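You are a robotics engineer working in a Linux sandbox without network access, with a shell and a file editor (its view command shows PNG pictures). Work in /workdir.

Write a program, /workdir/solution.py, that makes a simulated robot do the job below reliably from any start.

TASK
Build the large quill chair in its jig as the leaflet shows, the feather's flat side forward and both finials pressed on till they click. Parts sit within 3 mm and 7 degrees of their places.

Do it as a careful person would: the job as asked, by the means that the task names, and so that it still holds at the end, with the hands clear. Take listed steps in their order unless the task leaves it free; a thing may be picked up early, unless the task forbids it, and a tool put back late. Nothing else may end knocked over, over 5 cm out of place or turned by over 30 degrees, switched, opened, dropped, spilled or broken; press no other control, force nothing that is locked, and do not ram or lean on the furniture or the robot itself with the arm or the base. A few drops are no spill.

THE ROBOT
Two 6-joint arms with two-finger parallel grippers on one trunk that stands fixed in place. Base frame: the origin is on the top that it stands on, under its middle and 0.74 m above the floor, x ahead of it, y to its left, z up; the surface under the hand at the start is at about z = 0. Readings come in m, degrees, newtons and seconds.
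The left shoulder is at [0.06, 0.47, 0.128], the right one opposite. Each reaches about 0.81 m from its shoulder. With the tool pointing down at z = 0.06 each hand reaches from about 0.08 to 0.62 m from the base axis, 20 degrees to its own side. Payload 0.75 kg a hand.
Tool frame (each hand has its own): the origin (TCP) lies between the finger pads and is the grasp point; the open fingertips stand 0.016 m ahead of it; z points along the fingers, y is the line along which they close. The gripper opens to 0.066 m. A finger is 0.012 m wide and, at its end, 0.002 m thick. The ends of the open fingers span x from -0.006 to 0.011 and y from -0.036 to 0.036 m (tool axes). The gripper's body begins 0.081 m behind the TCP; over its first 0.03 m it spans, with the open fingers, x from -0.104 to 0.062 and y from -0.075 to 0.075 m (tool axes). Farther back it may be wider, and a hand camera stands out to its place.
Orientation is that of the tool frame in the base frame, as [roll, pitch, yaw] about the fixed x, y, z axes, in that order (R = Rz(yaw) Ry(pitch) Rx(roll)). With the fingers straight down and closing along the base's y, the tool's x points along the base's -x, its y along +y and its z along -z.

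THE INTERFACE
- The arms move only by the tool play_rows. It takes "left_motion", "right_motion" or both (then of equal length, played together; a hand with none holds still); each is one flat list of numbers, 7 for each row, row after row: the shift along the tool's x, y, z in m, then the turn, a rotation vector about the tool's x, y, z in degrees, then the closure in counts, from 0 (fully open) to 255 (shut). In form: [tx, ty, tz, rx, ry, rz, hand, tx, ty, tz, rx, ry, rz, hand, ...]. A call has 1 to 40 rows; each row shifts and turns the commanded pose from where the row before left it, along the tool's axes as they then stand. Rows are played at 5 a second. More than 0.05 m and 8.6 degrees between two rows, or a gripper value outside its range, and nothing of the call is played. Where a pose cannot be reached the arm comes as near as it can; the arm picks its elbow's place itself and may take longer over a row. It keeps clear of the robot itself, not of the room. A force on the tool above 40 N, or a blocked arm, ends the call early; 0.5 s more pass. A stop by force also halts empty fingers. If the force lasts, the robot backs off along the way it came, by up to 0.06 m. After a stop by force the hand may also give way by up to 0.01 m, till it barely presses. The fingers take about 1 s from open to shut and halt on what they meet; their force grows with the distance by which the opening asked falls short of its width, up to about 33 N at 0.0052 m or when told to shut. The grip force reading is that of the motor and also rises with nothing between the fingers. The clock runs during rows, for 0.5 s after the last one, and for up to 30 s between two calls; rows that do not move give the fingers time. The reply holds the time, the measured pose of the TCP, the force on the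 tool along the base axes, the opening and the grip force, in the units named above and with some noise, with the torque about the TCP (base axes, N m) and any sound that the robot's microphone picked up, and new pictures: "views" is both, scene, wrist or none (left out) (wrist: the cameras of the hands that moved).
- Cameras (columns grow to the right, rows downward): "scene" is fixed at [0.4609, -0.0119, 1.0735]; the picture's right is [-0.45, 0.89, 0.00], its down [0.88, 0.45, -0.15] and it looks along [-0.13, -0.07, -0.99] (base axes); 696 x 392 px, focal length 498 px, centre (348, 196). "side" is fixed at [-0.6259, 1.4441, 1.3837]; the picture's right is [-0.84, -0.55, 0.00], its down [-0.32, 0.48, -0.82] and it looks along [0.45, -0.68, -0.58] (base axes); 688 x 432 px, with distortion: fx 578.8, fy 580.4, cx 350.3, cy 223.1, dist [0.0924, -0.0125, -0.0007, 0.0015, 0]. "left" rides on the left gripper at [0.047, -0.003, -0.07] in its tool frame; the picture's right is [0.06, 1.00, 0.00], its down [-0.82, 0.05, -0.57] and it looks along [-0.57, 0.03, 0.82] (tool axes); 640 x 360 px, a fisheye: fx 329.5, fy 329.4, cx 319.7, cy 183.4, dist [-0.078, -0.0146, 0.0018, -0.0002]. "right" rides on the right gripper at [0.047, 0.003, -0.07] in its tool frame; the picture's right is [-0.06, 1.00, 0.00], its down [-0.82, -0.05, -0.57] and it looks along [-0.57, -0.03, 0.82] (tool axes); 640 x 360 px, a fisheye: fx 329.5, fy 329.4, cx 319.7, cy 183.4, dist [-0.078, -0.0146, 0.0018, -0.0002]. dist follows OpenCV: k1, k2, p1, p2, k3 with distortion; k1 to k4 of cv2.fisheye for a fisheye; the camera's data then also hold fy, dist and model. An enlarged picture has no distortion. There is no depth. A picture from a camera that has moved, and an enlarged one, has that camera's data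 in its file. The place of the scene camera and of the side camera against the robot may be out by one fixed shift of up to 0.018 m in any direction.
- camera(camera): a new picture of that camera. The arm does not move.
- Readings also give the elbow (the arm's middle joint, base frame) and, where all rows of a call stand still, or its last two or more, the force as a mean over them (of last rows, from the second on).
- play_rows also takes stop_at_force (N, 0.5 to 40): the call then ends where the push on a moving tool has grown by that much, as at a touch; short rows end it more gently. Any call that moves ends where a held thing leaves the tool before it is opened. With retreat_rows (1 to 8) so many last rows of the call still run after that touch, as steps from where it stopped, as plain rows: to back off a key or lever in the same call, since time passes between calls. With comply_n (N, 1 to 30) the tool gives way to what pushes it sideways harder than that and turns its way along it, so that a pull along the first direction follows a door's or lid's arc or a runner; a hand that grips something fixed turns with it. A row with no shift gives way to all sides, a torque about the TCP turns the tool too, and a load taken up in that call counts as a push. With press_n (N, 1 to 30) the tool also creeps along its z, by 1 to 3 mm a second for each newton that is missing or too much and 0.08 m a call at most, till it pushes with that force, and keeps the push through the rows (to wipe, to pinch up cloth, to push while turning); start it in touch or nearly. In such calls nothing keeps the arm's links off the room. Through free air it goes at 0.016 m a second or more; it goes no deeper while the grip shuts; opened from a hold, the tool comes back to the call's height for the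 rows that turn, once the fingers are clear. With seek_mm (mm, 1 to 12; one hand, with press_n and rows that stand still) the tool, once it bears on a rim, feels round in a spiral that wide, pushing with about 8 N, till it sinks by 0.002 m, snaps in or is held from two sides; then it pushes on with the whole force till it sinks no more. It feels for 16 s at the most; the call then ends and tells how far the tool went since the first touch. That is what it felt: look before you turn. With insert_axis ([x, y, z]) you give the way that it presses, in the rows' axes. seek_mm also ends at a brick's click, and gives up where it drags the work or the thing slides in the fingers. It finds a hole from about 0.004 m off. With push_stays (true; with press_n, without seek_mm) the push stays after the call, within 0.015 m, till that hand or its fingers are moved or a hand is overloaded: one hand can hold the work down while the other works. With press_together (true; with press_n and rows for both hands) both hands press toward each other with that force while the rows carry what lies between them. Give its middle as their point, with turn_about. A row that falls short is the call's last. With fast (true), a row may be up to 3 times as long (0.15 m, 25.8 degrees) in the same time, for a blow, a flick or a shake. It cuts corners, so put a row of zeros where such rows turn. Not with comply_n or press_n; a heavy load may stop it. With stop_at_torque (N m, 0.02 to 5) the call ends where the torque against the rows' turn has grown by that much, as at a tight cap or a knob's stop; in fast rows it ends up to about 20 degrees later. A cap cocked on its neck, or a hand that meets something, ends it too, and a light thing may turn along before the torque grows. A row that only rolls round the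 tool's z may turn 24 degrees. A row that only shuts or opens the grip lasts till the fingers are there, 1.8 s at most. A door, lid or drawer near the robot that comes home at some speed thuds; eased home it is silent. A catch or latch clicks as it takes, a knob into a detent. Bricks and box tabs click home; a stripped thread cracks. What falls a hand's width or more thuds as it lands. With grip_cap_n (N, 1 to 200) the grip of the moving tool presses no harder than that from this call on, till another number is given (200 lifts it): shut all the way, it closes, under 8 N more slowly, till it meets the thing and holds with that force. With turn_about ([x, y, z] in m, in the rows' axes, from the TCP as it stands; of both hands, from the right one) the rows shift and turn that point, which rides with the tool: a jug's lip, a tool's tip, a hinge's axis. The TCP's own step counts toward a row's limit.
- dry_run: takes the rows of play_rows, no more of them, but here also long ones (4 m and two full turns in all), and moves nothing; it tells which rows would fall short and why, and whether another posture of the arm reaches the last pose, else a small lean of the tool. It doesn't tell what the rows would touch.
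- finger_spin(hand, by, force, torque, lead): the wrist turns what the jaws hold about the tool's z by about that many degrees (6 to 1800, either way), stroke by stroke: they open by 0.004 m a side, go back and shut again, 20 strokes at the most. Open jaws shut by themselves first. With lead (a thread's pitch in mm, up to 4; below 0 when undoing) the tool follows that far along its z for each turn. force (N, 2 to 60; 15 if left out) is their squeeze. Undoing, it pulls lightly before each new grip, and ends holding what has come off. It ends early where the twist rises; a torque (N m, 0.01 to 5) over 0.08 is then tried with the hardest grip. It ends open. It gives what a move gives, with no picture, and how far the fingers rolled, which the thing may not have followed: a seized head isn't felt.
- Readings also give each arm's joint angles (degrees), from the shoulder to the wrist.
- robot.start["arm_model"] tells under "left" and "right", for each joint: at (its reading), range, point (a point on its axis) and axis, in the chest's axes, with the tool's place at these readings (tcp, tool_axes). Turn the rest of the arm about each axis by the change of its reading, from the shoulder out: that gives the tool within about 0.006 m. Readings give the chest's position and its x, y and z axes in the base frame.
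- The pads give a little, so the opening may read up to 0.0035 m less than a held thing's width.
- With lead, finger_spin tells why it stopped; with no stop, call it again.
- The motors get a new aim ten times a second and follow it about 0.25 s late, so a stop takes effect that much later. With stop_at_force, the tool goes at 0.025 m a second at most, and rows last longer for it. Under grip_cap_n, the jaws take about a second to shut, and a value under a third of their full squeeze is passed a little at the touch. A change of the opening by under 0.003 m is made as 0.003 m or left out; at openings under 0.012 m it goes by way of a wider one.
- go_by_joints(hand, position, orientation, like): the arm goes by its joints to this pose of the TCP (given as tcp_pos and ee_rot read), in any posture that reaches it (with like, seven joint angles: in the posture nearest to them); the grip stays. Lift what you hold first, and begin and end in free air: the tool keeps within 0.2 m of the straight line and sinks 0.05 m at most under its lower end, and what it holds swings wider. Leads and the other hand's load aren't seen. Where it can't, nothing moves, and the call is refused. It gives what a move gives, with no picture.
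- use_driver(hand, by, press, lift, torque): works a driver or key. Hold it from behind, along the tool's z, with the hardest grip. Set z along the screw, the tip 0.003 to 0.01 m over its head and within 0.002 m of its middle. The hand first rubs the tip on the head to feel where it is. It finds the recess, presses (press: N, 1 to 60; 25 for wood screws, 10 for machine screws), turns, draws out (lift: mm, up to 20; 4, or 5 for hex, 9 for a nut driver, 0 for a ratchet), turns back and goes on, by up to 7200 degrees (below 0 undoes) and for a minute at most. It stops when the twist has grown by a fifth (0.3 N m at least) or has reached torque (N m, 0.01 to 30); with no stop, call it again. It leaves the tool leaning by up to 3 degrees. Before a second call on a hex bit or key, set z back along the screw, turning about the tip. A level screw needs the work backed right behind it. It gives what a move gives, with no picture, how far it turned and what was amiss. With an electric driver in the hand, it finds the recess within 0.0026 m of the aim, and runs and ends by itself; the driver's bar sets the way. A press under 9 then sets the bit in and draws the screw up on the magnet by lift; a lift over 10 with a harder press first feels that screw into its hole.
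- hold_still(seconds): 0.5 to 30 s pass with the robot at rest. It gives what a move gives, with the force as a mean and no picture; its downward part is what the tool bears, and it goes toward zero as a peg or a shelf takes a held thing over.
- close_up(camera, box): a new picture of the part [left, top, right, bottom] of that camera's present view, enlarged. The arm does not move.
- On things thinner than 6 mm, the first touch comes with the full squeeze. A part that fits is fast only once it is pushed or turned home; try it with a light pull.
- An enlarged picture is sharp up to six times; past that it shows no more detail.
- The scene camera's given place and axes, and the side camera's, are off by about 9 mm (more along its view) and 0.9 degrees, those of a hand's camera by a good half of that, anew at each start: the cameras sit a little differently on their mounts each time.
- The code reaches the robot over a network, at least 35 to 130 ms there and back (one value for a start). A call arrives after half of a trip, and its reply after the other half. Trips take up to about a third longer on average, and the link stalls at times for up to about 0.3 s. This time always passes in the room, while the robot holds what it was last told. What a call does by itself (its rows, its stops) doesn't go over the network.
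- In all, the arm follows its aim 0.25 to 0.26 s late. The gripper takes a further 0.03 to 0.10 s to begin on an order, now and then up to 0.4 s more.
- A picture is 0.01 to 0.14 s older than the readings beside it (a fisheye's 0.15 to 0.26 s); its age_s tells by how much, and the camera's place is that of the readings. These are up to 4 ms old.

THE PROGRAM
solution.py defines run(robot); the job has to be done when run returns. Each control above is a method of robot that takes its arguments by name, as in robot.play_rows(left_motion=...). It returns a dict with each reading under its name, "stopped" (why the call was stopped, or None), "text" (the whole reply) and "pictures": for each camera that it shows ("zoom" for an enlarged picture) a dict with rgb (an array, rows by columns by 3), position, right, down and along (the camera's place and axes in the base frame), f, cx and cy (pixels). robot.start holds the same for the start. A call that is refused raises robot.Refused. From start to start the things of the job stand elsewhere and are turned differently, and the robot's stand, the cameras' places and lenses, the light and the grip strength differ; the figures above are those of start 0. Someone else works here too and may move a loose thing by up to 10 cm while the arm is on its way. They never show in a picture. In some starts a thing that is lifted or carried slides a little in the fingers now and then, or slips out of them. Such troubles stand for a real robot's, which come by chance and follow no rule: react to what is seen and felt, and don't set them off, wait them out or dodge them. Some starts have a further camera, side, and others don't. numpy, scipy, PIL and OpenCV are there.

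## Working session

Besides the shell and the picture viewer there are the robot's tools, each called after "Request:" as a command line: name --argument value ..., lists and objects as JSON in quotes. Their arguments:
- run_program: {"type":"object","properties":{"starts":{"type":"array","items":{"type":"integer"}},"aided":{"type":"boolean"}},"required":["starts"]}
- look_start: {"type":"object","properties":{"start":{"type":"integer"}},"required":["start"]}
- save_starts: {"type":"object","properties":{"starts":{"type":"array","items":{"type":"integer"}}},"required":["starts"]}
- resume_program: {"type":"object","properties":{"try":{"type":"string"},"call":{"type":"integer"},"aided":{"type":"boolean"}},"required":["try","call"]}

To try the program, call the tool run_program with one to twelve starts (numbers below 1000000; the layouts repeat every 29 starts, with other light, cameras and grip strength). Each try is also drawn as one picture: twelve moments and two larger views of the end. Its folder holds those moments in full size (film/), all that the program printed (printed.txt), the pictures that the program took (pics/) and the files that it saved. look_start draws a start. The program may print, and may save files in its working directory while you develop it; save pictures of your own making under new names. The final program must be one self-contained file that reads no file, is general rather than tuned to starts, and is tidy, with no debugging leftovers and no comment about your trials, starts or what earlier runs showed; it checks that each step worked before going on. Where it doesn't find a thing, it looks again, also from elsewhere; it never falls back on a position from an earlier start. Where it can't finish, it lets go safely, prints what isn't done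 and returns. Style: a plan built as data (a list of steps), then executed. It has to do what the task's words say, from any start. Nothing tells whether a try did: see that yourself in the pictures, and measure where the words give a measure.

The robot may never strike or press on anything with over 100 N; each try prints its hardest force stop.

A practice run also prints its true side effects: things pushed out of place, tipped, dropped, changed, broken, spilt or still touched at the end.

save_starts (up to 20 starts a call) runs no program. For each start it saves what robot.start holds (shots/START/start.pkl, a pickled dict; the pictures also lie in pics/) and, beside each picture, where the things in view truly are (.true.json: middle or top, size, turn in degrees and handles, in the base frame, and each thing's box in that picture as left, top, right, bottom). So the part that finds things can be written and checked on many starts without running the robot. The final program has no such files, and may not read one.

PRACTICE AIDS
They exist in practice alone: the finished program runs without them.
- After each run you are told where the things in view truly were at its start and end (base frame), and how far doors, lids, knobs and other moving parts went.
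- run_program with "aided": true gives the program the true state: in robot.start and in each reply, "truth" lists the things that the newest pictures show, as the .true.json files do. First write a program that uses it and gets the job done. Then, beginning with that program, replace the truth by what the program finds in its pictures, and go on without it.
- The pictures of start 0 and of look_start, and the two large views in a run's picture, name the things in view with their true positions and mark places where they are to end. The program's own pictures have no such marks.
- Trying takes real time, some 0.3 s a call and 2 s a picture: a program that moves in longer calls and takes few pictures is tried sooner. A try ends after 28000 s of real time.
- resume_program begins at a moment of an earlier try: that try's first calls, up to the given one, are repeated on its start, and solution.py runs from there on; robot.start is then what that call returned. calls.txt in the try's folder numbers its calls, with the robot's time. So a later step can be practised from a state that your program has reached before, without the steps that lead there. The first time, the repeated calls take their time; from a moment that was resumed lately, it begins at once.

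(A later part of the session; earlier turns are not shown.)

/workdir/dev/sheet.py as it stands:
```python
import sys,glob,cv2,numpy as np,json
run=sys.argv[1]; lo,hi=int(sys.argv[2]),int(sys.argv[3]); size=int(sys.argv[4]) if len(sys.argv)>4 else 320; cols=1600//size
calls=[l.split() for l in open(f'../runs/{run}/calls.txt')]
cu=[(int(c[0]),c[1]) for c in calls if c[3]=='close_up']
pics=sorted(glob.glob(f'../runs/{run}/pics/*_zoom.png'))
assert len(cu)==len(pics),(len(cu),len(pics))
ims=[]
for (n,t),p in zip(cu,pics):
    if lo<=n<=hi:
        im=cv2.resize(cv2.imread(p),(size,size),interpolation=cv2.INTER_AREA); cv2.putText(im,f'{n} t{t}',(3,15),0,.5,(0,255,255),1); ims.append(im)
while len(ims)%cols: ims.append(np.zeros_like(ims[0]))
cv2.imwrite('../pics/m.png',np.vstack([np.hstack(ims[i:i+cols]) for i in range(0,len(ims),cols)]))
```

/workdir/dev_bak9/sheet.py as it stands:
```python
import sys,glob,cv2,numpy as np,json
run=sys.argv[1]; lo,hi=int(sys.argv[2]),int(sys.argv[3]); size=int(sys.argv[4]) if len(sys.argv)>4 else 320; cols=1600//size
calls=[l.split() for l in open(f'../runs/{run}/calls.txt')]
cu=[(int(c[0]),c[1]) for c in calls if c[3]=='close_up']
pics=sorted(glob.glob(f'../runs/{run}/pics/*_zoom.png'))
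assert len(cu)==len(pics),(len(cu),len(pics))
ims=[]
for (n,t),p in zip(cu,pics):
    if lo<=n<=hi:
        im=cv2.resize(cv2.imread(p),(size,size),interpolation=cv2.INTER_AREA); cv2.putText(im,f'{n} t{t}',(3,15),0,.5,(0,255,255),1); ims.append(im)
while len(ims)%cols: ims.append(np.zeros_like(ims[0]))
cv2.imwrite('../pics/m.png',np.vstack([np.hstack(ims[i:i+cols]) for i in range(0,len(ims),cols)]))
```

View /workdir/pics/m.png

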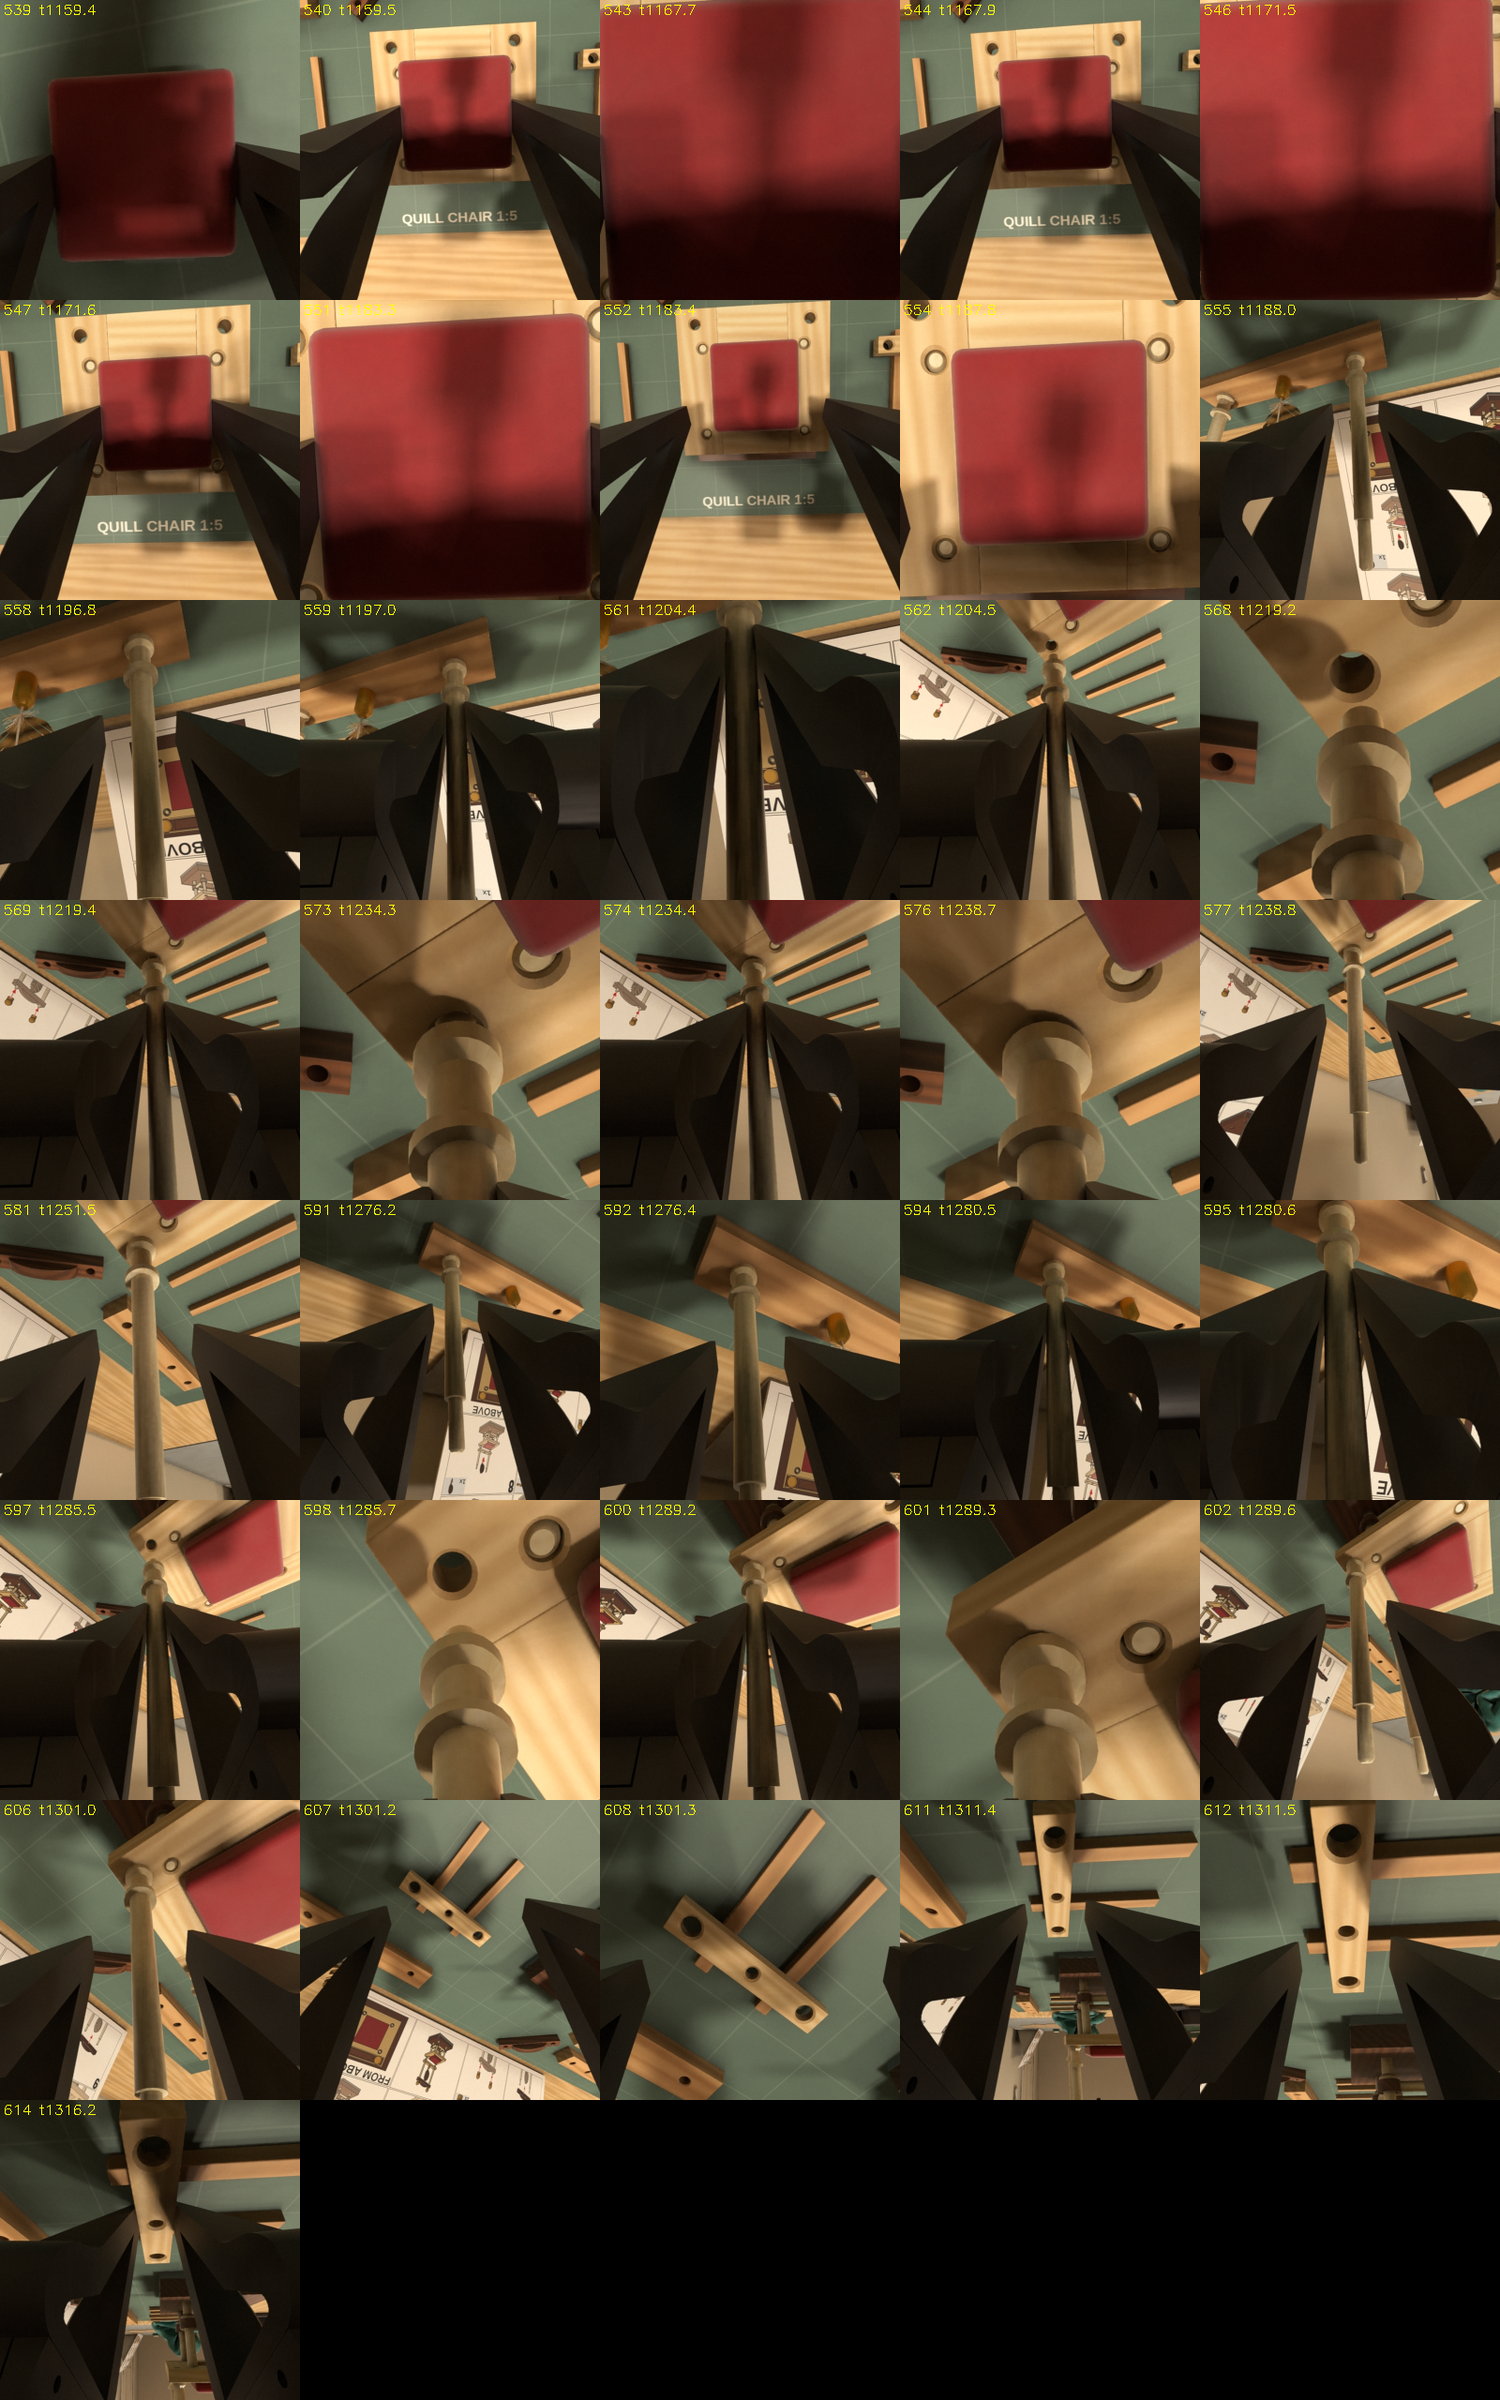

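```bash
cd /workdir/dev; sed -n 275,432p p6_job.py
```

```text
        share, part.pose = max(fits, key=lambda f: f[0])
        if arm.width < 3 or share < 0.4:
            part.pose = part.anchor
            raise Trouble(f"the {part.name} is not seen in the fingers")
        if share > 0.55 and np.abs(apply(part.pose, part.hull) - apply(part.anchor, part.hull)).max() > 2.5:
            part.anchor = part.pose

    def let_go(self, arm, place):
        """Open the fingers and draw them back from the part, which is then believed to be at the place."""
        part, tool = arm.held, arm.tool()
        widths = [min(66, arm.width + spare) for spare in (22, 15, 9)]
        rooms = [min(self.clearance(arm, backed(tool, back), width) for back in (0, 12, 24, 35)) for width in widths]
        arm.grip(next(width for width, room in zip(widths, rooms) if room > min(5, rooms[-1] - 0.5)))
        arm.play([arm.order])
        part.pose, part.rides, arm.held = place, False, None
        self.back_off(arm)

    def back_off(self, arm):
        tool = arm.tool()
        goals = (backed(tool, distance) for distance in (35, 20))
        arm.creep(next(filter(arm.reaches, goals), tool), 6, free=False)

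    def lay_down(self, arm, place):
        part = arm.held
        self.travel(arm, arm.reach(lifted(place, 20) @ inv(arm.eye @ part.pose)))
        self.check_hold(arm, self.look(arm))
        for height in (9, 0):
            arm.creep(lifted(place, height) @ inv(arm.eye @ part.pose), free=height > 0)
        self.let_go(arm, place)

    def fetch(self, step, part):
        """Take a part so that it can be fitted; if it lies too awkwardly for that, lay it better first."""
        for _ in range(3):
            if part.name not in RODS or part.strayed:
                self.find(part)
            part.strayed = True
            grasp, place = self.route(step, part)
            part.origin = part.pose
            self.grab(part, grasp)
            grasp.arm.glide(lifted(grasp.arm.tool(), 30), pace=8, free=False)
            if place is None:
                return grasp
            self.lay_down(grasp.arm, place)
        raise Trouble(f"the {part.name} does not come to lie well")

    def regrip(self, step, part):
        """Take hold of a part that rests on the chair but is not home."""
        mouth, home, bearings = self.seating(step, step.gates[0]), self.seating(step, step.home), self.steadyings(step)
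        for knack in KNACKS[:2]:
            grasp = self.choose(part, mouth, home, knack, bearings)
            if grasp:
                self.grab(part, grasp)
                return grasp
        raise Trouble(f"there is no way to take the {part.name} on the chair")

    # ------------------------------------------------------------ bearing down on the chair

    def bearings(self, part, spot):
        """The ways in which a hand can bear down on a spot of a part. It does so with the fingers' edges,
        the tips turned a little up, since these are thin and dig in."""
        point, found = apply(part.pose, spot), []
        for arm, turn in itertools.product(self.arms, range(-52, 53, 4)):
            out = point - apply(arm.stand, arm.shoulder)
            heading = np.arctan2(out[1], out[0]) + turn * DEG
            tool = pointing(point, heading, 74 * DEG) @ flat(0, 0, 0, np.pi) @ pose(-EDGE)
            way = [backed(lifted(tool, 18), back) for back in (0, 30, 60, 90)]
            if arm.reaches(tool, *way):
                room = min(self.clearance(arm, t, AJAR) for t in way)
                if room > 8 and self.clearance(arm, tool, AJAR, ignore=[part]) > 3:
                    found.append(Bearing(arm, tool, way, strain(arm.reach(tool)) + 20 / room))
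        return found

    def steadyings(self, step):
        """The ways of holding the chair down during a step; None if the step needs none."""
        return step.steadied and self.bearings(self.done[step.steadied[0]], step.steadied[1])

    def poise(self, bearing, part, spot, opening):
        """Bring the fingers' edges just above a spot of a part; returns the tool's pose for touching it."""
        arm, before = bearing.arm, apply(part.pose, spot)
        arm.grip(opening)
        self.travel(arm, arm.reach(bearing.way[0]))
        self.look(arm)
        tool, arm.bears = pose(apply(part.pose, spot) - before) @ bearing.tool, True
        arm.settle(lifted(tool, 9), EDGE, 2, 3)
        return tool

    def bear(self, arm, tool, force, keep=1.0):
        """Push down with the fingers' edges; False if these have not met what they were to bear on."""
        arm.press(tool, EDGE, force, keep)
        self.loosen(1.5, 1)
        miss = apply(arm.tool(), EDGE) - apply(tool, EDGE)
        return norm(miss[:2]) < 9 and -7 < miss[2] < 6

    def steady(self, step, arm, top, bottom):
        """Hold the chair down with the other hand, so that this arm's hard push on a post cannot tip the seat."""
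        bearing = min(clear_bearings(self.steadyings(step), arm, top, bottom, 22), default=None,
                      key=lambda b: b.cost + 100 / hands_apart((b.tool, AJAR), (bottom, 35)))
        if not bearing:
            raise Trouble("there is no way to hold the chair down")
        name, spot, force = step.steadied
        if not self.bear(bearing.arm, self.poise(bearing, self.done[name], spot, AJAR), force):
            raise Trouble(f"the {bearing.arm.hand} hand does not bear on the {name}")

    def push_home(self, step, part):
        """Push from above on a finial that is on its post; a weak grip slides down it before it clicks."""
        holds = self.steadyings(step)
        pushes = [b for b in self.bearings(part, CROWN) if any(clear_bearings(holds, b.arm, b.tool, b.tool, 40))]
        if not pushes:
            raise Trouble(f"there is no way to push on the {part.name}")
        push = min(pushes, key=lambda b: b.cost + RANDOM.uniform(0, 3 * part.mishaps))
        self.make_way(self.other(push.arm))
        self.steady(step, push.arm, push.tool, push.tool)
        tool, push.arm.snapped = self.poise(push, part, CROWN, 0), False
        for force in step.clicks:
            if not self.bear(push.arm, tool, force, 1.2 / force) or push.arm.snapped:
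                break
        part.clicked = push.arm.snapped

    def stop_bearing(self):
        """Take the hands off the chair, the upper one first."""
        for arm in sorted(self.arms, key=lambda arm: -arm.tool()[2, 3]):
            if arm.bears:
                arm.bears = False
                arm.glide(lifted(arm.tool(), 18), pace=4, free=False)
                arm.glide(backed(arm.tool(), 90), pace=10)
                self.loosen(1.5, 1)

    def loosen(self, shift, turn):
        """Allow that the parts of the chair may have moved a little."""
        for part in self.done.values():
            part.cov = part.cov + spread((shift, shift, shift / 6), turn)

    # ------------------------------------------------------------ after a mishap

    def off_mouth(self, step, arm):
        """How far the held part is beside, and how far above, the mouth of its place."""
        off = (arm.camera() @ arm.held.pose - self.seating(step, step.gates[0]))[:3, 3]
        return norm(off[:2]), off[2]

    def put_back(self, step, arm):
        """Return the held part to where it was taken from, or to a free place."""
        part = arm.held
        if part.name in RODS and lean_of(part.origin) < 20 * DEG:
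            x, y, z = part.origin[:3, 3]
            top = next(box[1, 2] for box in self.mat.shape.boxes[1:3] if box[0, 1] * y > 0)
            Fitting(self, Step("rack", part.name, [("mat", x, y)], MIDDLE, [top], z), arm).run()
            part.mounted = False
            return
        for place in itertools.chain([part.origin], itertools.islice(self.free_places(part), 20)):
            for twin in part.twins(place):
                tool = twin @ inv(arm.eye @ part.pose)
                if arm.reaches(tool, lifted(tool, 20)) and self.clearance(arm, tool, arm.width + 9) > 0:
                    return self.lay_down(arm, twin)
        raise Trouble(f"there is no place to lay the {part.name}")

    def set_down(self, step, arm):
        """Lower the held part onto the mat just as it hangs, or else as it hangs with the fingers down."""
        part, hold = arm.held, inv(arm.eye @ arm.held.pose)
```

```bash
cd /workdir/dev; cat p5_bench.py
```

```text
# ---------------------------------------------------------------- the bench: what is where

# Where each hand's camera looks at first: x, y on its own side, distance, turn and lean.
SURVEY = [(0, 130, 300, 20, 0), (-40, 320, 280, 0, -20), (-60, 390, 300, 20, -20), (130, 320, 280, -15, -20),
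          (90, 60, 280, 20, -15), (-20, 130, 190, -30, 25), (0, 180, 200, 60, 5)]


def find_mat(pictures):
    """The mat's pose in the robot's base frame, roughly, from the green area in the pictures."""
    cell = 5.0
    ground = grid(np.arange(0, 800, cell), np.arange(-750, 750, cell), [MAT])
    votes = np.zeros(len(ground), np.float32)
    for picture in pictures:
        view = View(picture)
        uv = view.project(apply(inv(view.given), ground))
        r, g, b = sample(view.smooth, uv[:, None])[:, 0].T + 4
        bright = view.inside(uv) & (r + g + b > np.median(view.grey))
        votes += bright * ((g > 1.06 * r) * (g < 1.75 * r) * 1.0 - 0.6 * (r > 1.15 * g) * (g > 1.2 * b))
    best = (-np.inf,)
    for yaw in np.arange(-20, 21, 1.0) * DEG:
        x, y, _ = np.abs(grid(*[np.arange(-90, 91) * cell] * 2, [0]) @ rot(Z, yaw)).T
        sheet = ((x < 160) & (y < 400)).reshape(181, 181).astype(np.float32)
        score = cv2.filter2D(votes.reshape(160, 300), -1, sheet, borderType=cv2.BORDER_CONSTANT).ravel()
        score[np.abs(ground[:, 1]) > 300] = -np.inf
        best = max(best, (score.max(), yaw, score.argmax()))
    return flat(*ground[best[2], :2], 0, best[1])


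def pointing(point, heading=0.0, lean=0.0):
    """A tool pose whose fingers lean from straight down toward a heading, the camera below them."""
    return pose(point, rot(Z, heading) @ rot(Y, -lean) @ np.diag([-1.0, 1, -1]))


@functools.lru_cache(None)
def hand_balls(width):
    """Balls (centres and radii, in the tool's frame) that cover the hand with a margin."""
    balls = []
    for back in (0, 3, 6, 10, 14, 19, 24, 30, 36, 43, 50, 57, 64):
        a, b, c, d = np.array(finger_section(back))
        ring = np.vstack([np.linspace(a, c, 3 + back // 12), np.linspace(b, d, 3 + back // 12)])
        balls += [np.c_[side, np.full(len(ring), 0.8 + 0.06 * back)] for side in both_fingers(ring, width)]
    for xs, ys, zs, radius in (((-28, -14, 0, 14, 28), np.linspace(-68, 68, 11), (-88, -104), 13),
                               ((-97, -80, -63, -46), (-21, -7, 7, 21), (-88, -104), 13),
                               ((-85, -55), (0,), (-125,), 30), ((48,), (-8, 8), (-72, -90), 19),
                               ((0,), (0,), (-140, -170, -200), 45)):
        points = grid(xs, ys, zs)
        balls.append(np.c_[points, np.full(len(points), radius)])
    for side in both_fingers(grid((-18, 1, 20), (14, 28), (-55, -70)), width):
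        balls.append(np.c_[side, np.full(len(side), 11)])
    return np.vstack(balls)


def hands_apart(*hands):
    """The least distance between two hands, each given by its tool's pose and its opening."""
    a, b = (np.c_[apply(tool, balls[:, :3]), balls[:, 3]]
            for tool, balls in ((tool, hand_balls(2 * round(width / 2))) for tool, width in hands))
    return (cdist(a[:, :3], b[:, :3]) - a[:, 3:] - b[:, 3]).min()


class Bench:
    """The arms, the believed poses of all things, and looking and travelling among them."""

    SLACK = spread((0.1, 0.1, 0.03), 0.2)

    def __init__(self, robot):
        self.robot = robot
        self.arms = [Arm(robot, "left"), Arm(robot, "right")]
        self.mat = Body("mat", board_shape(), np.eye(4))
        self.room = Body("room", room_shape(), np.eye(4))
        self.jig = Part("jig", flat(-35, 0, MAT), spread((1.5, 1.5, 0.05), (0.05, 0.05, 1)))
        racked = ([("leg", 95, y, MAT) for y in (300, 252, 204, 156)]
                  + [("post", 105, -156, 13), ("post", 105, -268, 13), ("feather", 105, -212, 13)])
        self.parts = [Part(kind, flat(*at), spread(0.3, 0.5)) for kind, *at in racked]
        self.album = []
        self.parts += [Part(kind) for kind in ("stretcher", "seat", "pad", "rail", "crest", "finial", "finial")]

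    def standing(self):
        """The parts whose places are known and which no hand holds."""
        return [p for p in [self.jig] + self.parts if p.pose is not None and not p.rides]

    def other(self, arm):
        return self.arms[arm is self.arms[0]]

    # ------------------------------------------------------------ moving among things

    def clearance(self, arm, tool, width, load=None, ignore=()):
        """The least distance from the hand, its forearm and a load's points (tool's frame) to anything else."""
        balls = np.vstack([hand_balls(2 * round(width / 2)), arm.forearm(tool)])
        if load is not None:
            balls = np.vstack([balls, np.c_[load, np.ones(len(load))]])
        points, radii = apply(tool, balls[:, :3]), balls[:, 3]
        some = slice(None, None, 2 if points[:, 2].min() > 60 else 1)
        least = (self.room.shape.gap(points[some]) - radii[some]).min()
        low = points[:, 2] - radii < 60
        if low.any():
            least = min(least, (self.mat.shape.gap(points[low]) - radii[low]).min())
        for part in self.standing():
            near = np.linalg.norm(points - part.centre(), axis=1) - radii < part.radius + min(least, 30)
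            if near.any() and part not in ignore:
                least = min(least, (part.shape.gap(apply(inv(part.pose), points[near])) - radii[near]).min())
        return least

    def way(self, arm, goal, margin, guesses):
        """Joint angles that lead to the goal with a margin from everything (less near the ends), or None."""
        load = apply(arm.eye @ arm.held.pose, arm.held.hull) if arm.held else None
        other = self.other(arm).tool(), self.other(arm).width

        def room_at(q):
            tool = arm.tool(q)
            room = min(self.clearance(arm, tool, arm.width, load), arm.off_body(q) + margin)
            if norm((tool - other[0])[:3, 3]) < 550:
                room = min(room, hands_apart((tool, arm.width), other) - 25)
            return tool[:3, 3], room

        def clear(a, b):
            count = 2 + int(np.abs(b - a) @ (550, 550, 450, 200, 220, 80) / min(14, margin + 2))
            for q in np.linspace(a, b, count)[np.argsort(np.abs(np.linspace(-1, 1, count)))]:
                at, room = room_at(q)
                if room < min([margin] + [r - 1.5 + 0.2 * max(0, norm(at - p) - 35) for p, r in ends]):
                    return False
            return True

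        def ways_out(q):
            tool = arm.tool(q)
            ways = [arm.reach(lifted(tool, up)) for up in (50, 110, 190)] + [arm.reach(backed(tool, 70))]
            ways += [q - np.array([0, up, 0, 0, -up, 0]) * DEG for up in (12, 25, 40)]
            ways += list(q + RANDOM.normal((0, -22, 5, 0, 10, 0), (8, 10, 14, 10, 14, 10), (guesses, 6)) * DEG)
            return [q] + [w for w in ways if arm.allows(w) and clear(q, w)][:9]

        ends = [room_at(arm.q), room_at(goal)]
        if clear(arm.q, goal):
            return [goal]
        pairs = list(itertools.product(ways_out(arm.q), ways_out(goal)))
        pairs.sort(key=lambda p: norm(p[0] - arm.q) + norm(p[1] - p[0]) + norm(goal - p[1]))
        tucked = np.array([(arm.q[0] + goal[0]) / 2, -0.45, 1.7, 0, 1.3, (arm.q[5] + goal[5]) / 2])
        for way in [[a, b] for a, b in pairs] + [[a, tucked, b] for a, b in pairs]:
            if all(clear(u, v) for u, v in zip(way, way[1:])):
                return way + [goal]
        return None

    def travel(self, arm, goal):
        """Go to the goal's joint angles by a clear way; the tighter it is, the slower."""
        if not arm.allows(goal):
            raise Trouble(f"the {arm.hand} arm does not reach")
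        for margin, guesses, pace in ((16, 0, 30), (16, 25, 30), (9, 25, 14), (5, 25, 7)):
            way = self.way(arm, goal, margin, guesses)
            if way:
                return arm.follow(way, pace)
        raise Trouble(f"no clear way for the {arm.hand} arm")

    def rest_pose(self, arm):
        return arm.solve(pointing(arm.shoulder * (1, 0.95, 0) + (210, 0, 270), -0.1 * arm.side))

    def make_way(self, arm):
        """Send the other arm back to its own side."""
        other = self.other(arm)
        if np.abs(other.q - self.rest_pose(other)).max() > 0.1:
            self.travel(other, self.rest_pose(other))

    def park(self):
        for arm in self.arms:
            try:
                if arm.sights:
                    self.travel(arm, self.rest_pose(arm))
            except Trouble as trouble:
                print(f"Not parked: {trouble}.")

    def gaze(self, arm, point, distance, turn=0.0, lean=0.0):
        """Bring the camera to look at a point from a distance, near the given turn and lean; False if it can't."""
        out = apply(arm.stand, arm.shoulder)
        heading = np.arctan2(point[1] - out[1], point[0] - out[0]) + turn * DEG
        changes = sorted(grid((0, 25, -25, 50, -50, 90, -90), (0, 10, -10, 20, 30, 45), (0, 40, 90)),
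                         key=lambda c: np.abs(c) @ (0.5, 1, 0.7))
        for more_turn, more_lean, back in changes:
            tool = pointing((0, 0, 0), heading + more_turn * DEG, (lean + more_lean) * DEG)
            camera = tool @ arm.eye
            tool[:3, 3] = point - camera[:3, 3] - (distance + back) * camera[:3, :3] @ unit((0, -0.22, 1))
            q = arm.reach(tool)
            if arm.allows(q) and strain(q) < 3 and self.clearance(arm, tool, 66) > 12:
                self.make_way(arm)
                self.travel(arm, q)
                if arm.closure:
                    arm.grip(66)
                return True
        return False

    # ------------------------------------------------------------ looking

    def shoot(self, arm, spots=()):
        """A wide picture and enlarged ones of spots (point, radius)."""
        pictures = [arm.picture()]
        for point, radius in spots:
            c = apply(inv(arm.camera()), point)
            if c[2] > 20:
                pictures.append(arm.picture(c, int(np.clip(700 * radius / norm(c), 100, 260))))
        views = [View(picture) for picture in pictures]
        for view in views:
            block_fingers(view, arm.eye, arm.width)
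        return views

    def look(self, arm, spots=(), doubted=(), touching=False):
        """Take pictures and learn from them where the hand is."""
        for _ in range(2):
            views = self.shoot(arm, spots)
            if self.register(arm, views, doubted, touching):
                break
        return views

    def in_sight(self, view, arm):
        things = []
        for part in self.standing():
            c = apply(inv(view.pose), part.centre())
            if c[2] > -part.radius and np.abs(c[:2]).max() < 0.8 * c[2] + 1.3 * part.radius:
                things.append(part)
        return [self.mat] + things + ([arm.held] if arm.held else [])

    def register(self, arm, views, doubted=(), touching=False):
        """Fit the camera and all things in sight but the doubted ones; learn the arm's errors from it."""
        view = views[0]
        q = arm.solve(view.given @ inv(arm.mount))
        view.pose, j = arm.predict(q, True)
        view.cov = 2 * (j @ arm.error_cov @ j.T + arm.MISFIT) + touching * spread(2, 0.5)
        bodies = self.in_sight(view, arm)
        used = [b for b in bodies if b not in doubted and not b.rides]
        lost = len(arm.sights) < 5
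        if lost:
            view.pose = self.lock_on(view, bodies, used, 0.1 if arm.sights else 0.3)
        guess, info = view.pose, np.linalg.inv(view.cov)
        before = [(part, part.pose, part.cov) for part in used[1:]]
        for part in used[1:]:
            part.cov = part.cov + self.SLACK
        fit(views, bodies, used, used[1:], (14, 9, 6, 4, 3, 2) if touching else (9, 6, 4, 3, 2))
        for part, place, cov in before:
            if part.seen < 15 or part.share() < 0.45:
                part.pose, part.cov = place, cov
        seen, matched = (sum(getattr(b, k) for b in used) for k in ("seen", "matched"))
        if matched > (0.62 if lost else 0.4) * seen + 20:
            if not touching:
                arm.learn(q, view.pose, np.linalg.inv(view.cov) - info, info @ to_twist(inv(guess) @ view.pose))
                arm.last_sight = (q, to_twist(inv(arm.predict(q)) @ view.pose))
            return True
        for view in views:
            view.pose = arm.camera(q)
        return False

    def lock_on(self, view, bodies, used, angle):
        """The camera's pose while the arm's errors are still little known."""
        cov, best = view.cov, (0, view.pose)
        for shift in ((0, 0, 0), (0, 0, 0), (25, 0, 0), (-25, 0, 0), (0, 25, 0), (0, -25, 0)):
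            view.pose = best[1] @ pose(shift)
            for place in [view.pose] + swivel(view, bodies, used, angle):
                view.pose, view.cov = place, spread(25, 4)
                fit([view], bodies, used, [], (14, 11, 8, 5, 3))
                share = sum(b.matched for b in used) / (sum(b.seen for b in used) + 50)
                best = max(best, (share, view.pose), key=lambda b: b[0])
            if best[0] > 0.72:
                break
            angle = 0.12
        view.cov = cov
        return best[1]

    def measure(self, arm, views, part, starts, cov, reach=6):
        """Fit a part from each of several starting poses, the camera fixed, and keep the best fit. Edges are sought
        within the reach (pixels) of the first pose and a little farther from the others."""
        view, results = views[0], []
        place, certainty = view.pose, view.cov
        bodies = [b for b in self.in_sight(view, arm) if b is not part] + [part]
        for k, start in enumerate(starts):
            part.pose, part.cov, view.cov = start, cov, spread(0.01, 0.002)
            fit(views, bodies, [part], [part], [r for r in (9, 6, 4, 3, 2) if r <= reach + 3 * (k > 0)])
            merit = part.matched - 0.35 * part.seen + 3 * (k == 0)
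            results.append((merit, part.pose, part.cov, part.seen, part.matched))
            view.pose = place
        view.cov = certainty
        _, part.pose, part.cov, part.seen, part.matched = max(results, key=lambda r: r[0])
        return part.share()

    def refine(self, arm, views, part, start, cov):
        """Measure a resting part from a starting pose; a poor fit may cling to a shadow, so others are tried."""
        share = self.measure(arm, views, part, [start], cov, 9)
        if share < 0.72:
            middle, steps = pose(part.centre()), np.arange(-4, 4.1, 0.5)
            moves = middle @ from_twists(grid(steps, steps, [0], [0], [0], 0.7 * steps / part.radius)) @ inv(middle)
            share = self.measure(arm, views, part, self.likely(arm, views[-1], part, moves, 1), cov, 3)
        return share

    def likely(self, arm, view, part, moves, apart):
        """The part's pose, and those few of the moved poses that suit the picture best."""
        bodies = [b for b in self.in_sight(view, arm) if b is not part] + [part]
        p, t, _, _ = view.edges(part, bodies, 5)
        if len(p) < 8:
            return [part.pose]
        places = moves @ part.pose
        thin = slice(None, None, len(p) // 150 + 1)
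        scores = rate(view, p[thin], t[thin], places if part.rides else inv(view.pose) @ places, 2)
        where = (places @ np.c_[part.hull[[0, len(part.hull) // 2, -1]], np.ones(3)].T).reshape(len(places), -1)
        return [part.pose] + [places[k] for k in peaks(scores, where, apart, 3)]

    # ------------------------------------------------------------ finding loose parts

    def likeness(self, arm, view, part):
        """How much each pixel has the part's colour; the mat serves as the measure for the light."""
        r, g, b = cv2.split(np.log(cv2.blur(view.smooth, (3, 3)) + 4))
        tones = cv2.merge([r - g, g - b, (r + g + b) / 3])
        c = apply(inv(view.pose), grid(np.arange(-150, 151, 6.0), np.arange(-390, 391, 6.0), [MAT]))
        u, v = view.project(c[view.inside(view.project(c)) & (c[:, 2] > 20)]).astype(int).T
        mat = tones[v, u][view.blocked[v, u] == 0]
        if len(mat) > 500 or len(mat) > 50 and arm.white is None:
            arm.white = np.median(mat[mat[:, 0] <= np.percentile(mat[:, 0], 50)], 0)
        *looks, leeway = part.colour
        tones = np.minimum(tones - arm.white, (np.inf, BRASS[0][1], np.inf))
        like = np.max([np.exp(-0.5 * (((tones - tone) / leeway) ** 2).sum(2)) for tone in looks], 0)
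        taken = view.blocked.copy()
        solids = [grid(*box.T) for box in self.mat.shape.boxes[1:3]]
        solids += [apply(p.pose, p.hull) for p in self.in_sight(view, arm)[1:] if p is not part and not p.rides]
        for points in solids:
            taken |= view.silhouette(apply(inv(view.pose), points))
        return np.where(taken, np.minimum(like, 0.2), like).astype(np.float32)

    def ground(self, part):
        """Points on which a loose part may lie."""
        ground = grid(np.arange(-300, 270, 3.0), np.arange(-560, 560, 3.0), [0])
        ground[(np.abs(ground[:, :2]) < (160, 400)).all(1), 2] = MAT
        ground = ground[self.room.shape.gap(ground + (0, 0, 14)) > -4]
        if part.name in ("stretcher", "seat", "rail", "crest"):
            battens = Shape()
            battens.boxes = self.mat.shape.boxes[3:]
            ground[battens.gap(ground) < 36, 2] = 16
        for other in self.standing():
            if other is not part:
                near = np.flatnonzero(np.linalg.norm(ground - other.centre(), axis=1) < other.radius + 30)
                taken = other.shape.gap(apply(inv(other.pose), ground[near] + (0, 0, 7))) < 6
                ground = np.delete(ground, near[taken], 0)
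        return ground

    def spot(self, arm, views, part, ground):
        """Search the pictures of one look for a loose part; returns how well the best place fits, and that place."""
        view = views[0]
        like, to_cam, found = self.likeness(arm, view, part), inv(view.pose), []
        padded = np.pad(like, 1, constant_values=0.2)

        def colour(points):
            u, v = np.moveaxis(np.clip(view.project(apply(to_cam, points)) + 1.5, 0, view.size + 1).astype(int), -1, 0)
            return padded[v, u].mean(-1)

        c = apply(to_cam, ground)
        ground = ground[view.inside(view.project(c), 5) & (c[:, 2] < 480) & (c[:, 2] > 30)]
        period = 2 * np.pi / (part.turns if part.turns < 24 else 1)
        for yaw in np.linspace(0, period, int(period * max(part.radius, 14) / 5), endpoint=False):
            lying = flat(0, 0, 0, yaw) @ part.rest
            cores, spots = apply(lying, part.cores), ground
            for count, least in ((4, 0.2), (24, 0.35)):
                spots = spots[colour(spots[:, None] + cores[:count]) > least]
            if not len(spots):
                continue
            places = np.tile(lying, (len(spots), 1, 1))
            places[:, :3, 3] += spots
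            for count, keep in ((24, 100), (140, 5)):
                eye = inv(to_cam @ places[0])[:3, 3]
                p, t, _, start, ok = part.shape.outline(eye)
                thin = np.flatnonzero(ok)[::len(p) // (2 * count) + 1]
                thin = thin[~part.shape.hides(start[thin], eye)]
                scores = rate(view, p[thin], t[thin], to_cam @ places, 3)
                scores += 0.15 * colour(part.cores @ places[:, :3, :3].transpose(0, 2, 1) + places[:, None, :3, 3])
                order = np.argsort(-scores)[:keep]
                places, scores = places[order], scores[order]
            found += zip(scores, places)
        if not found:
            return 0, None

        def judge(place):
            if part.name in LYING:
                below = ground[np.linalg.norm((ground - apply(place, part.middle))[:, :2], axis=1).argmin(), 2]
                place = lifted(place, below + part.rest[2, 3] - place[2, 3])
            else:
                self.measure(arm, views, part, [place], spread((4, 4, 0.3), (0.3, 0.3, 6)), 9)
                place = part.pose
            share = self.measure(arm, views, part, [place], self.lying_doubt(part), 9)
            points = apply(to_cam @ part.pose, part.hull)
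            inner, size = view.silhouette(points), max(1, int(1.5 * view.f / max(points[:, 2].mean(), 30)))
            ring = cv2.dilate(inner, np.ones((6 * size + 1,) * 2)) > cv2.dilate(inner, np.ones((2 * size + 1,) * 2))
            contrast = colour(apply(part.pose, part.cores)) - 0.8 * like[ring].sum() / (ring.sum() + 1)
            share *= 0.7 if part.name not in LYING and lean_of(part.pose) > 13 * DEG else 1
            return share * (1 - view.covered(points)) * min(1.0, 2 * max(contrast, 0)) ** 0.5, part.pose

        scores, places = np.array([f[0] for f in found]), np.array([f[1] for f in found])
        where, known = places[:, :3, :3] @ part.middle + places[:, :3, 3], (part.pose, part.cov)
        best = max((judge(places[k]) for k in peaks(scores, where, 8, 3)), key=lambda b: b[0])
        if best[0] > 0.2:
            middle, count = pose(apply(best[1], part.middle)), {"seat": 4, "finial": 8}.get(part.name, 1)
            turned = [middle @ flat(0, 0, 0, 2 * np.pi * k / count) @ inv(middle) for k in range(count)]
            best = max([best] + [judge(judge(turn @ best[1])[1]) for turn in turned], key=lambda b: b[0])
        part.pose, part.cov = known
        return best

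    def lying_doubt(self, part):
        if part is self.jig:
            return spread((4, 4, 0.05), (0.05, 0.05, 6))
        return spread((0.4, 4, 4), (12, 2, 0.1)) if part.name in LYING else spread((4, 4, 4), (4, 4, 6))

    def survey(self):
        """Find the mat, learn each arm's errors and look over the kit."""
        for arm in self.arms:
            arm.jump(self.rest_pose(arm))
        overviews = [self.robot.camera(camera="scene")["pictures"]["scene"]]
        for arm in self.arms:
            pictures = []
            for y, turn in ((300, 0.6), (230, -0.5)):
                arm.follow([arm.solve(pointing((270, y * arm.side, 290), turn * arm.side, -0.2))])
                pictures.append(arm.picture())
            overviews += pictures
            arm.eye, share = sight_fingers([View(p) for p in pictures], arm.mount, arm.width)
            if share < 0.4:
                raise Trouble(f"the {arm.hand} camera does not make out the fingers")
        stand = inv(find_mat(overviews))
        for arm in self.arms:
            arm.stand = stand
        for arm in self.arms:
            self.scan(arm, 0)
            if len(arm.sights) < 4:
                raise Trouble(f"the {arm.hand} camera does not make out the mat")

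    def scan(self, arm, shift):
        """Look over the arm's side of the bench and put the pictures in the album."""
        failed = []
        for x, y, distance, turn, lean in SURVEY:
            point = np.array([x - 60 * shift, (y + 70 * shift) * arm.side, MAT])
            if self.gaze(arm, point, distance, (turn + 35 * shift) * arm.side, lean):
                view, = self.shoot(arm)
                if self.register(arm, [view]):
                    self.album.append((arm, view.picture, view.pose))
                else:
                    failed.append(view)
        self.album += [(arm, view.picture, view.pose) for view in failed if self.register(arm, [view])]


def strain(q):
    """How awkward a posture is."""
    elbow, roll, pitch, spin = q[2:] / DEG
    return ((roll / 70) ** 2 + (spin / 130) ** 2 + (max(0, 72 - elbow) / 22) ** 2 + (max(0, elbow - 140) / 25) ** 2
            + (max(0, 32 - pitch) / 14) ** 2 + (max(0, pitch - 105) / 14) ** 2)
```

```bash
cd /workdir/dev; ls ../runs/062_start784093/pics | sed -n '1,6p;500,504p'; sed -i "s#pics=sorted(glob.glob(f'../runs/{run}/pics/\*_zoom.png'))#pics=sorted(glob.glob(f'../runs/{run}/pics/*_zoom.png'),key=lambda p:int(p.split('/')[-1].split('_')[0]))#" sheet.py; python sheet.py 062_start784093 508 612 300
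```

```text
000_left.json
000_left.png
000_right.json
000_right.png
000_scene.json
000_scene.png
364_zoom.png
368_zoom.json
368_zoom.png
369_zoom.json
369_zoom.png
```

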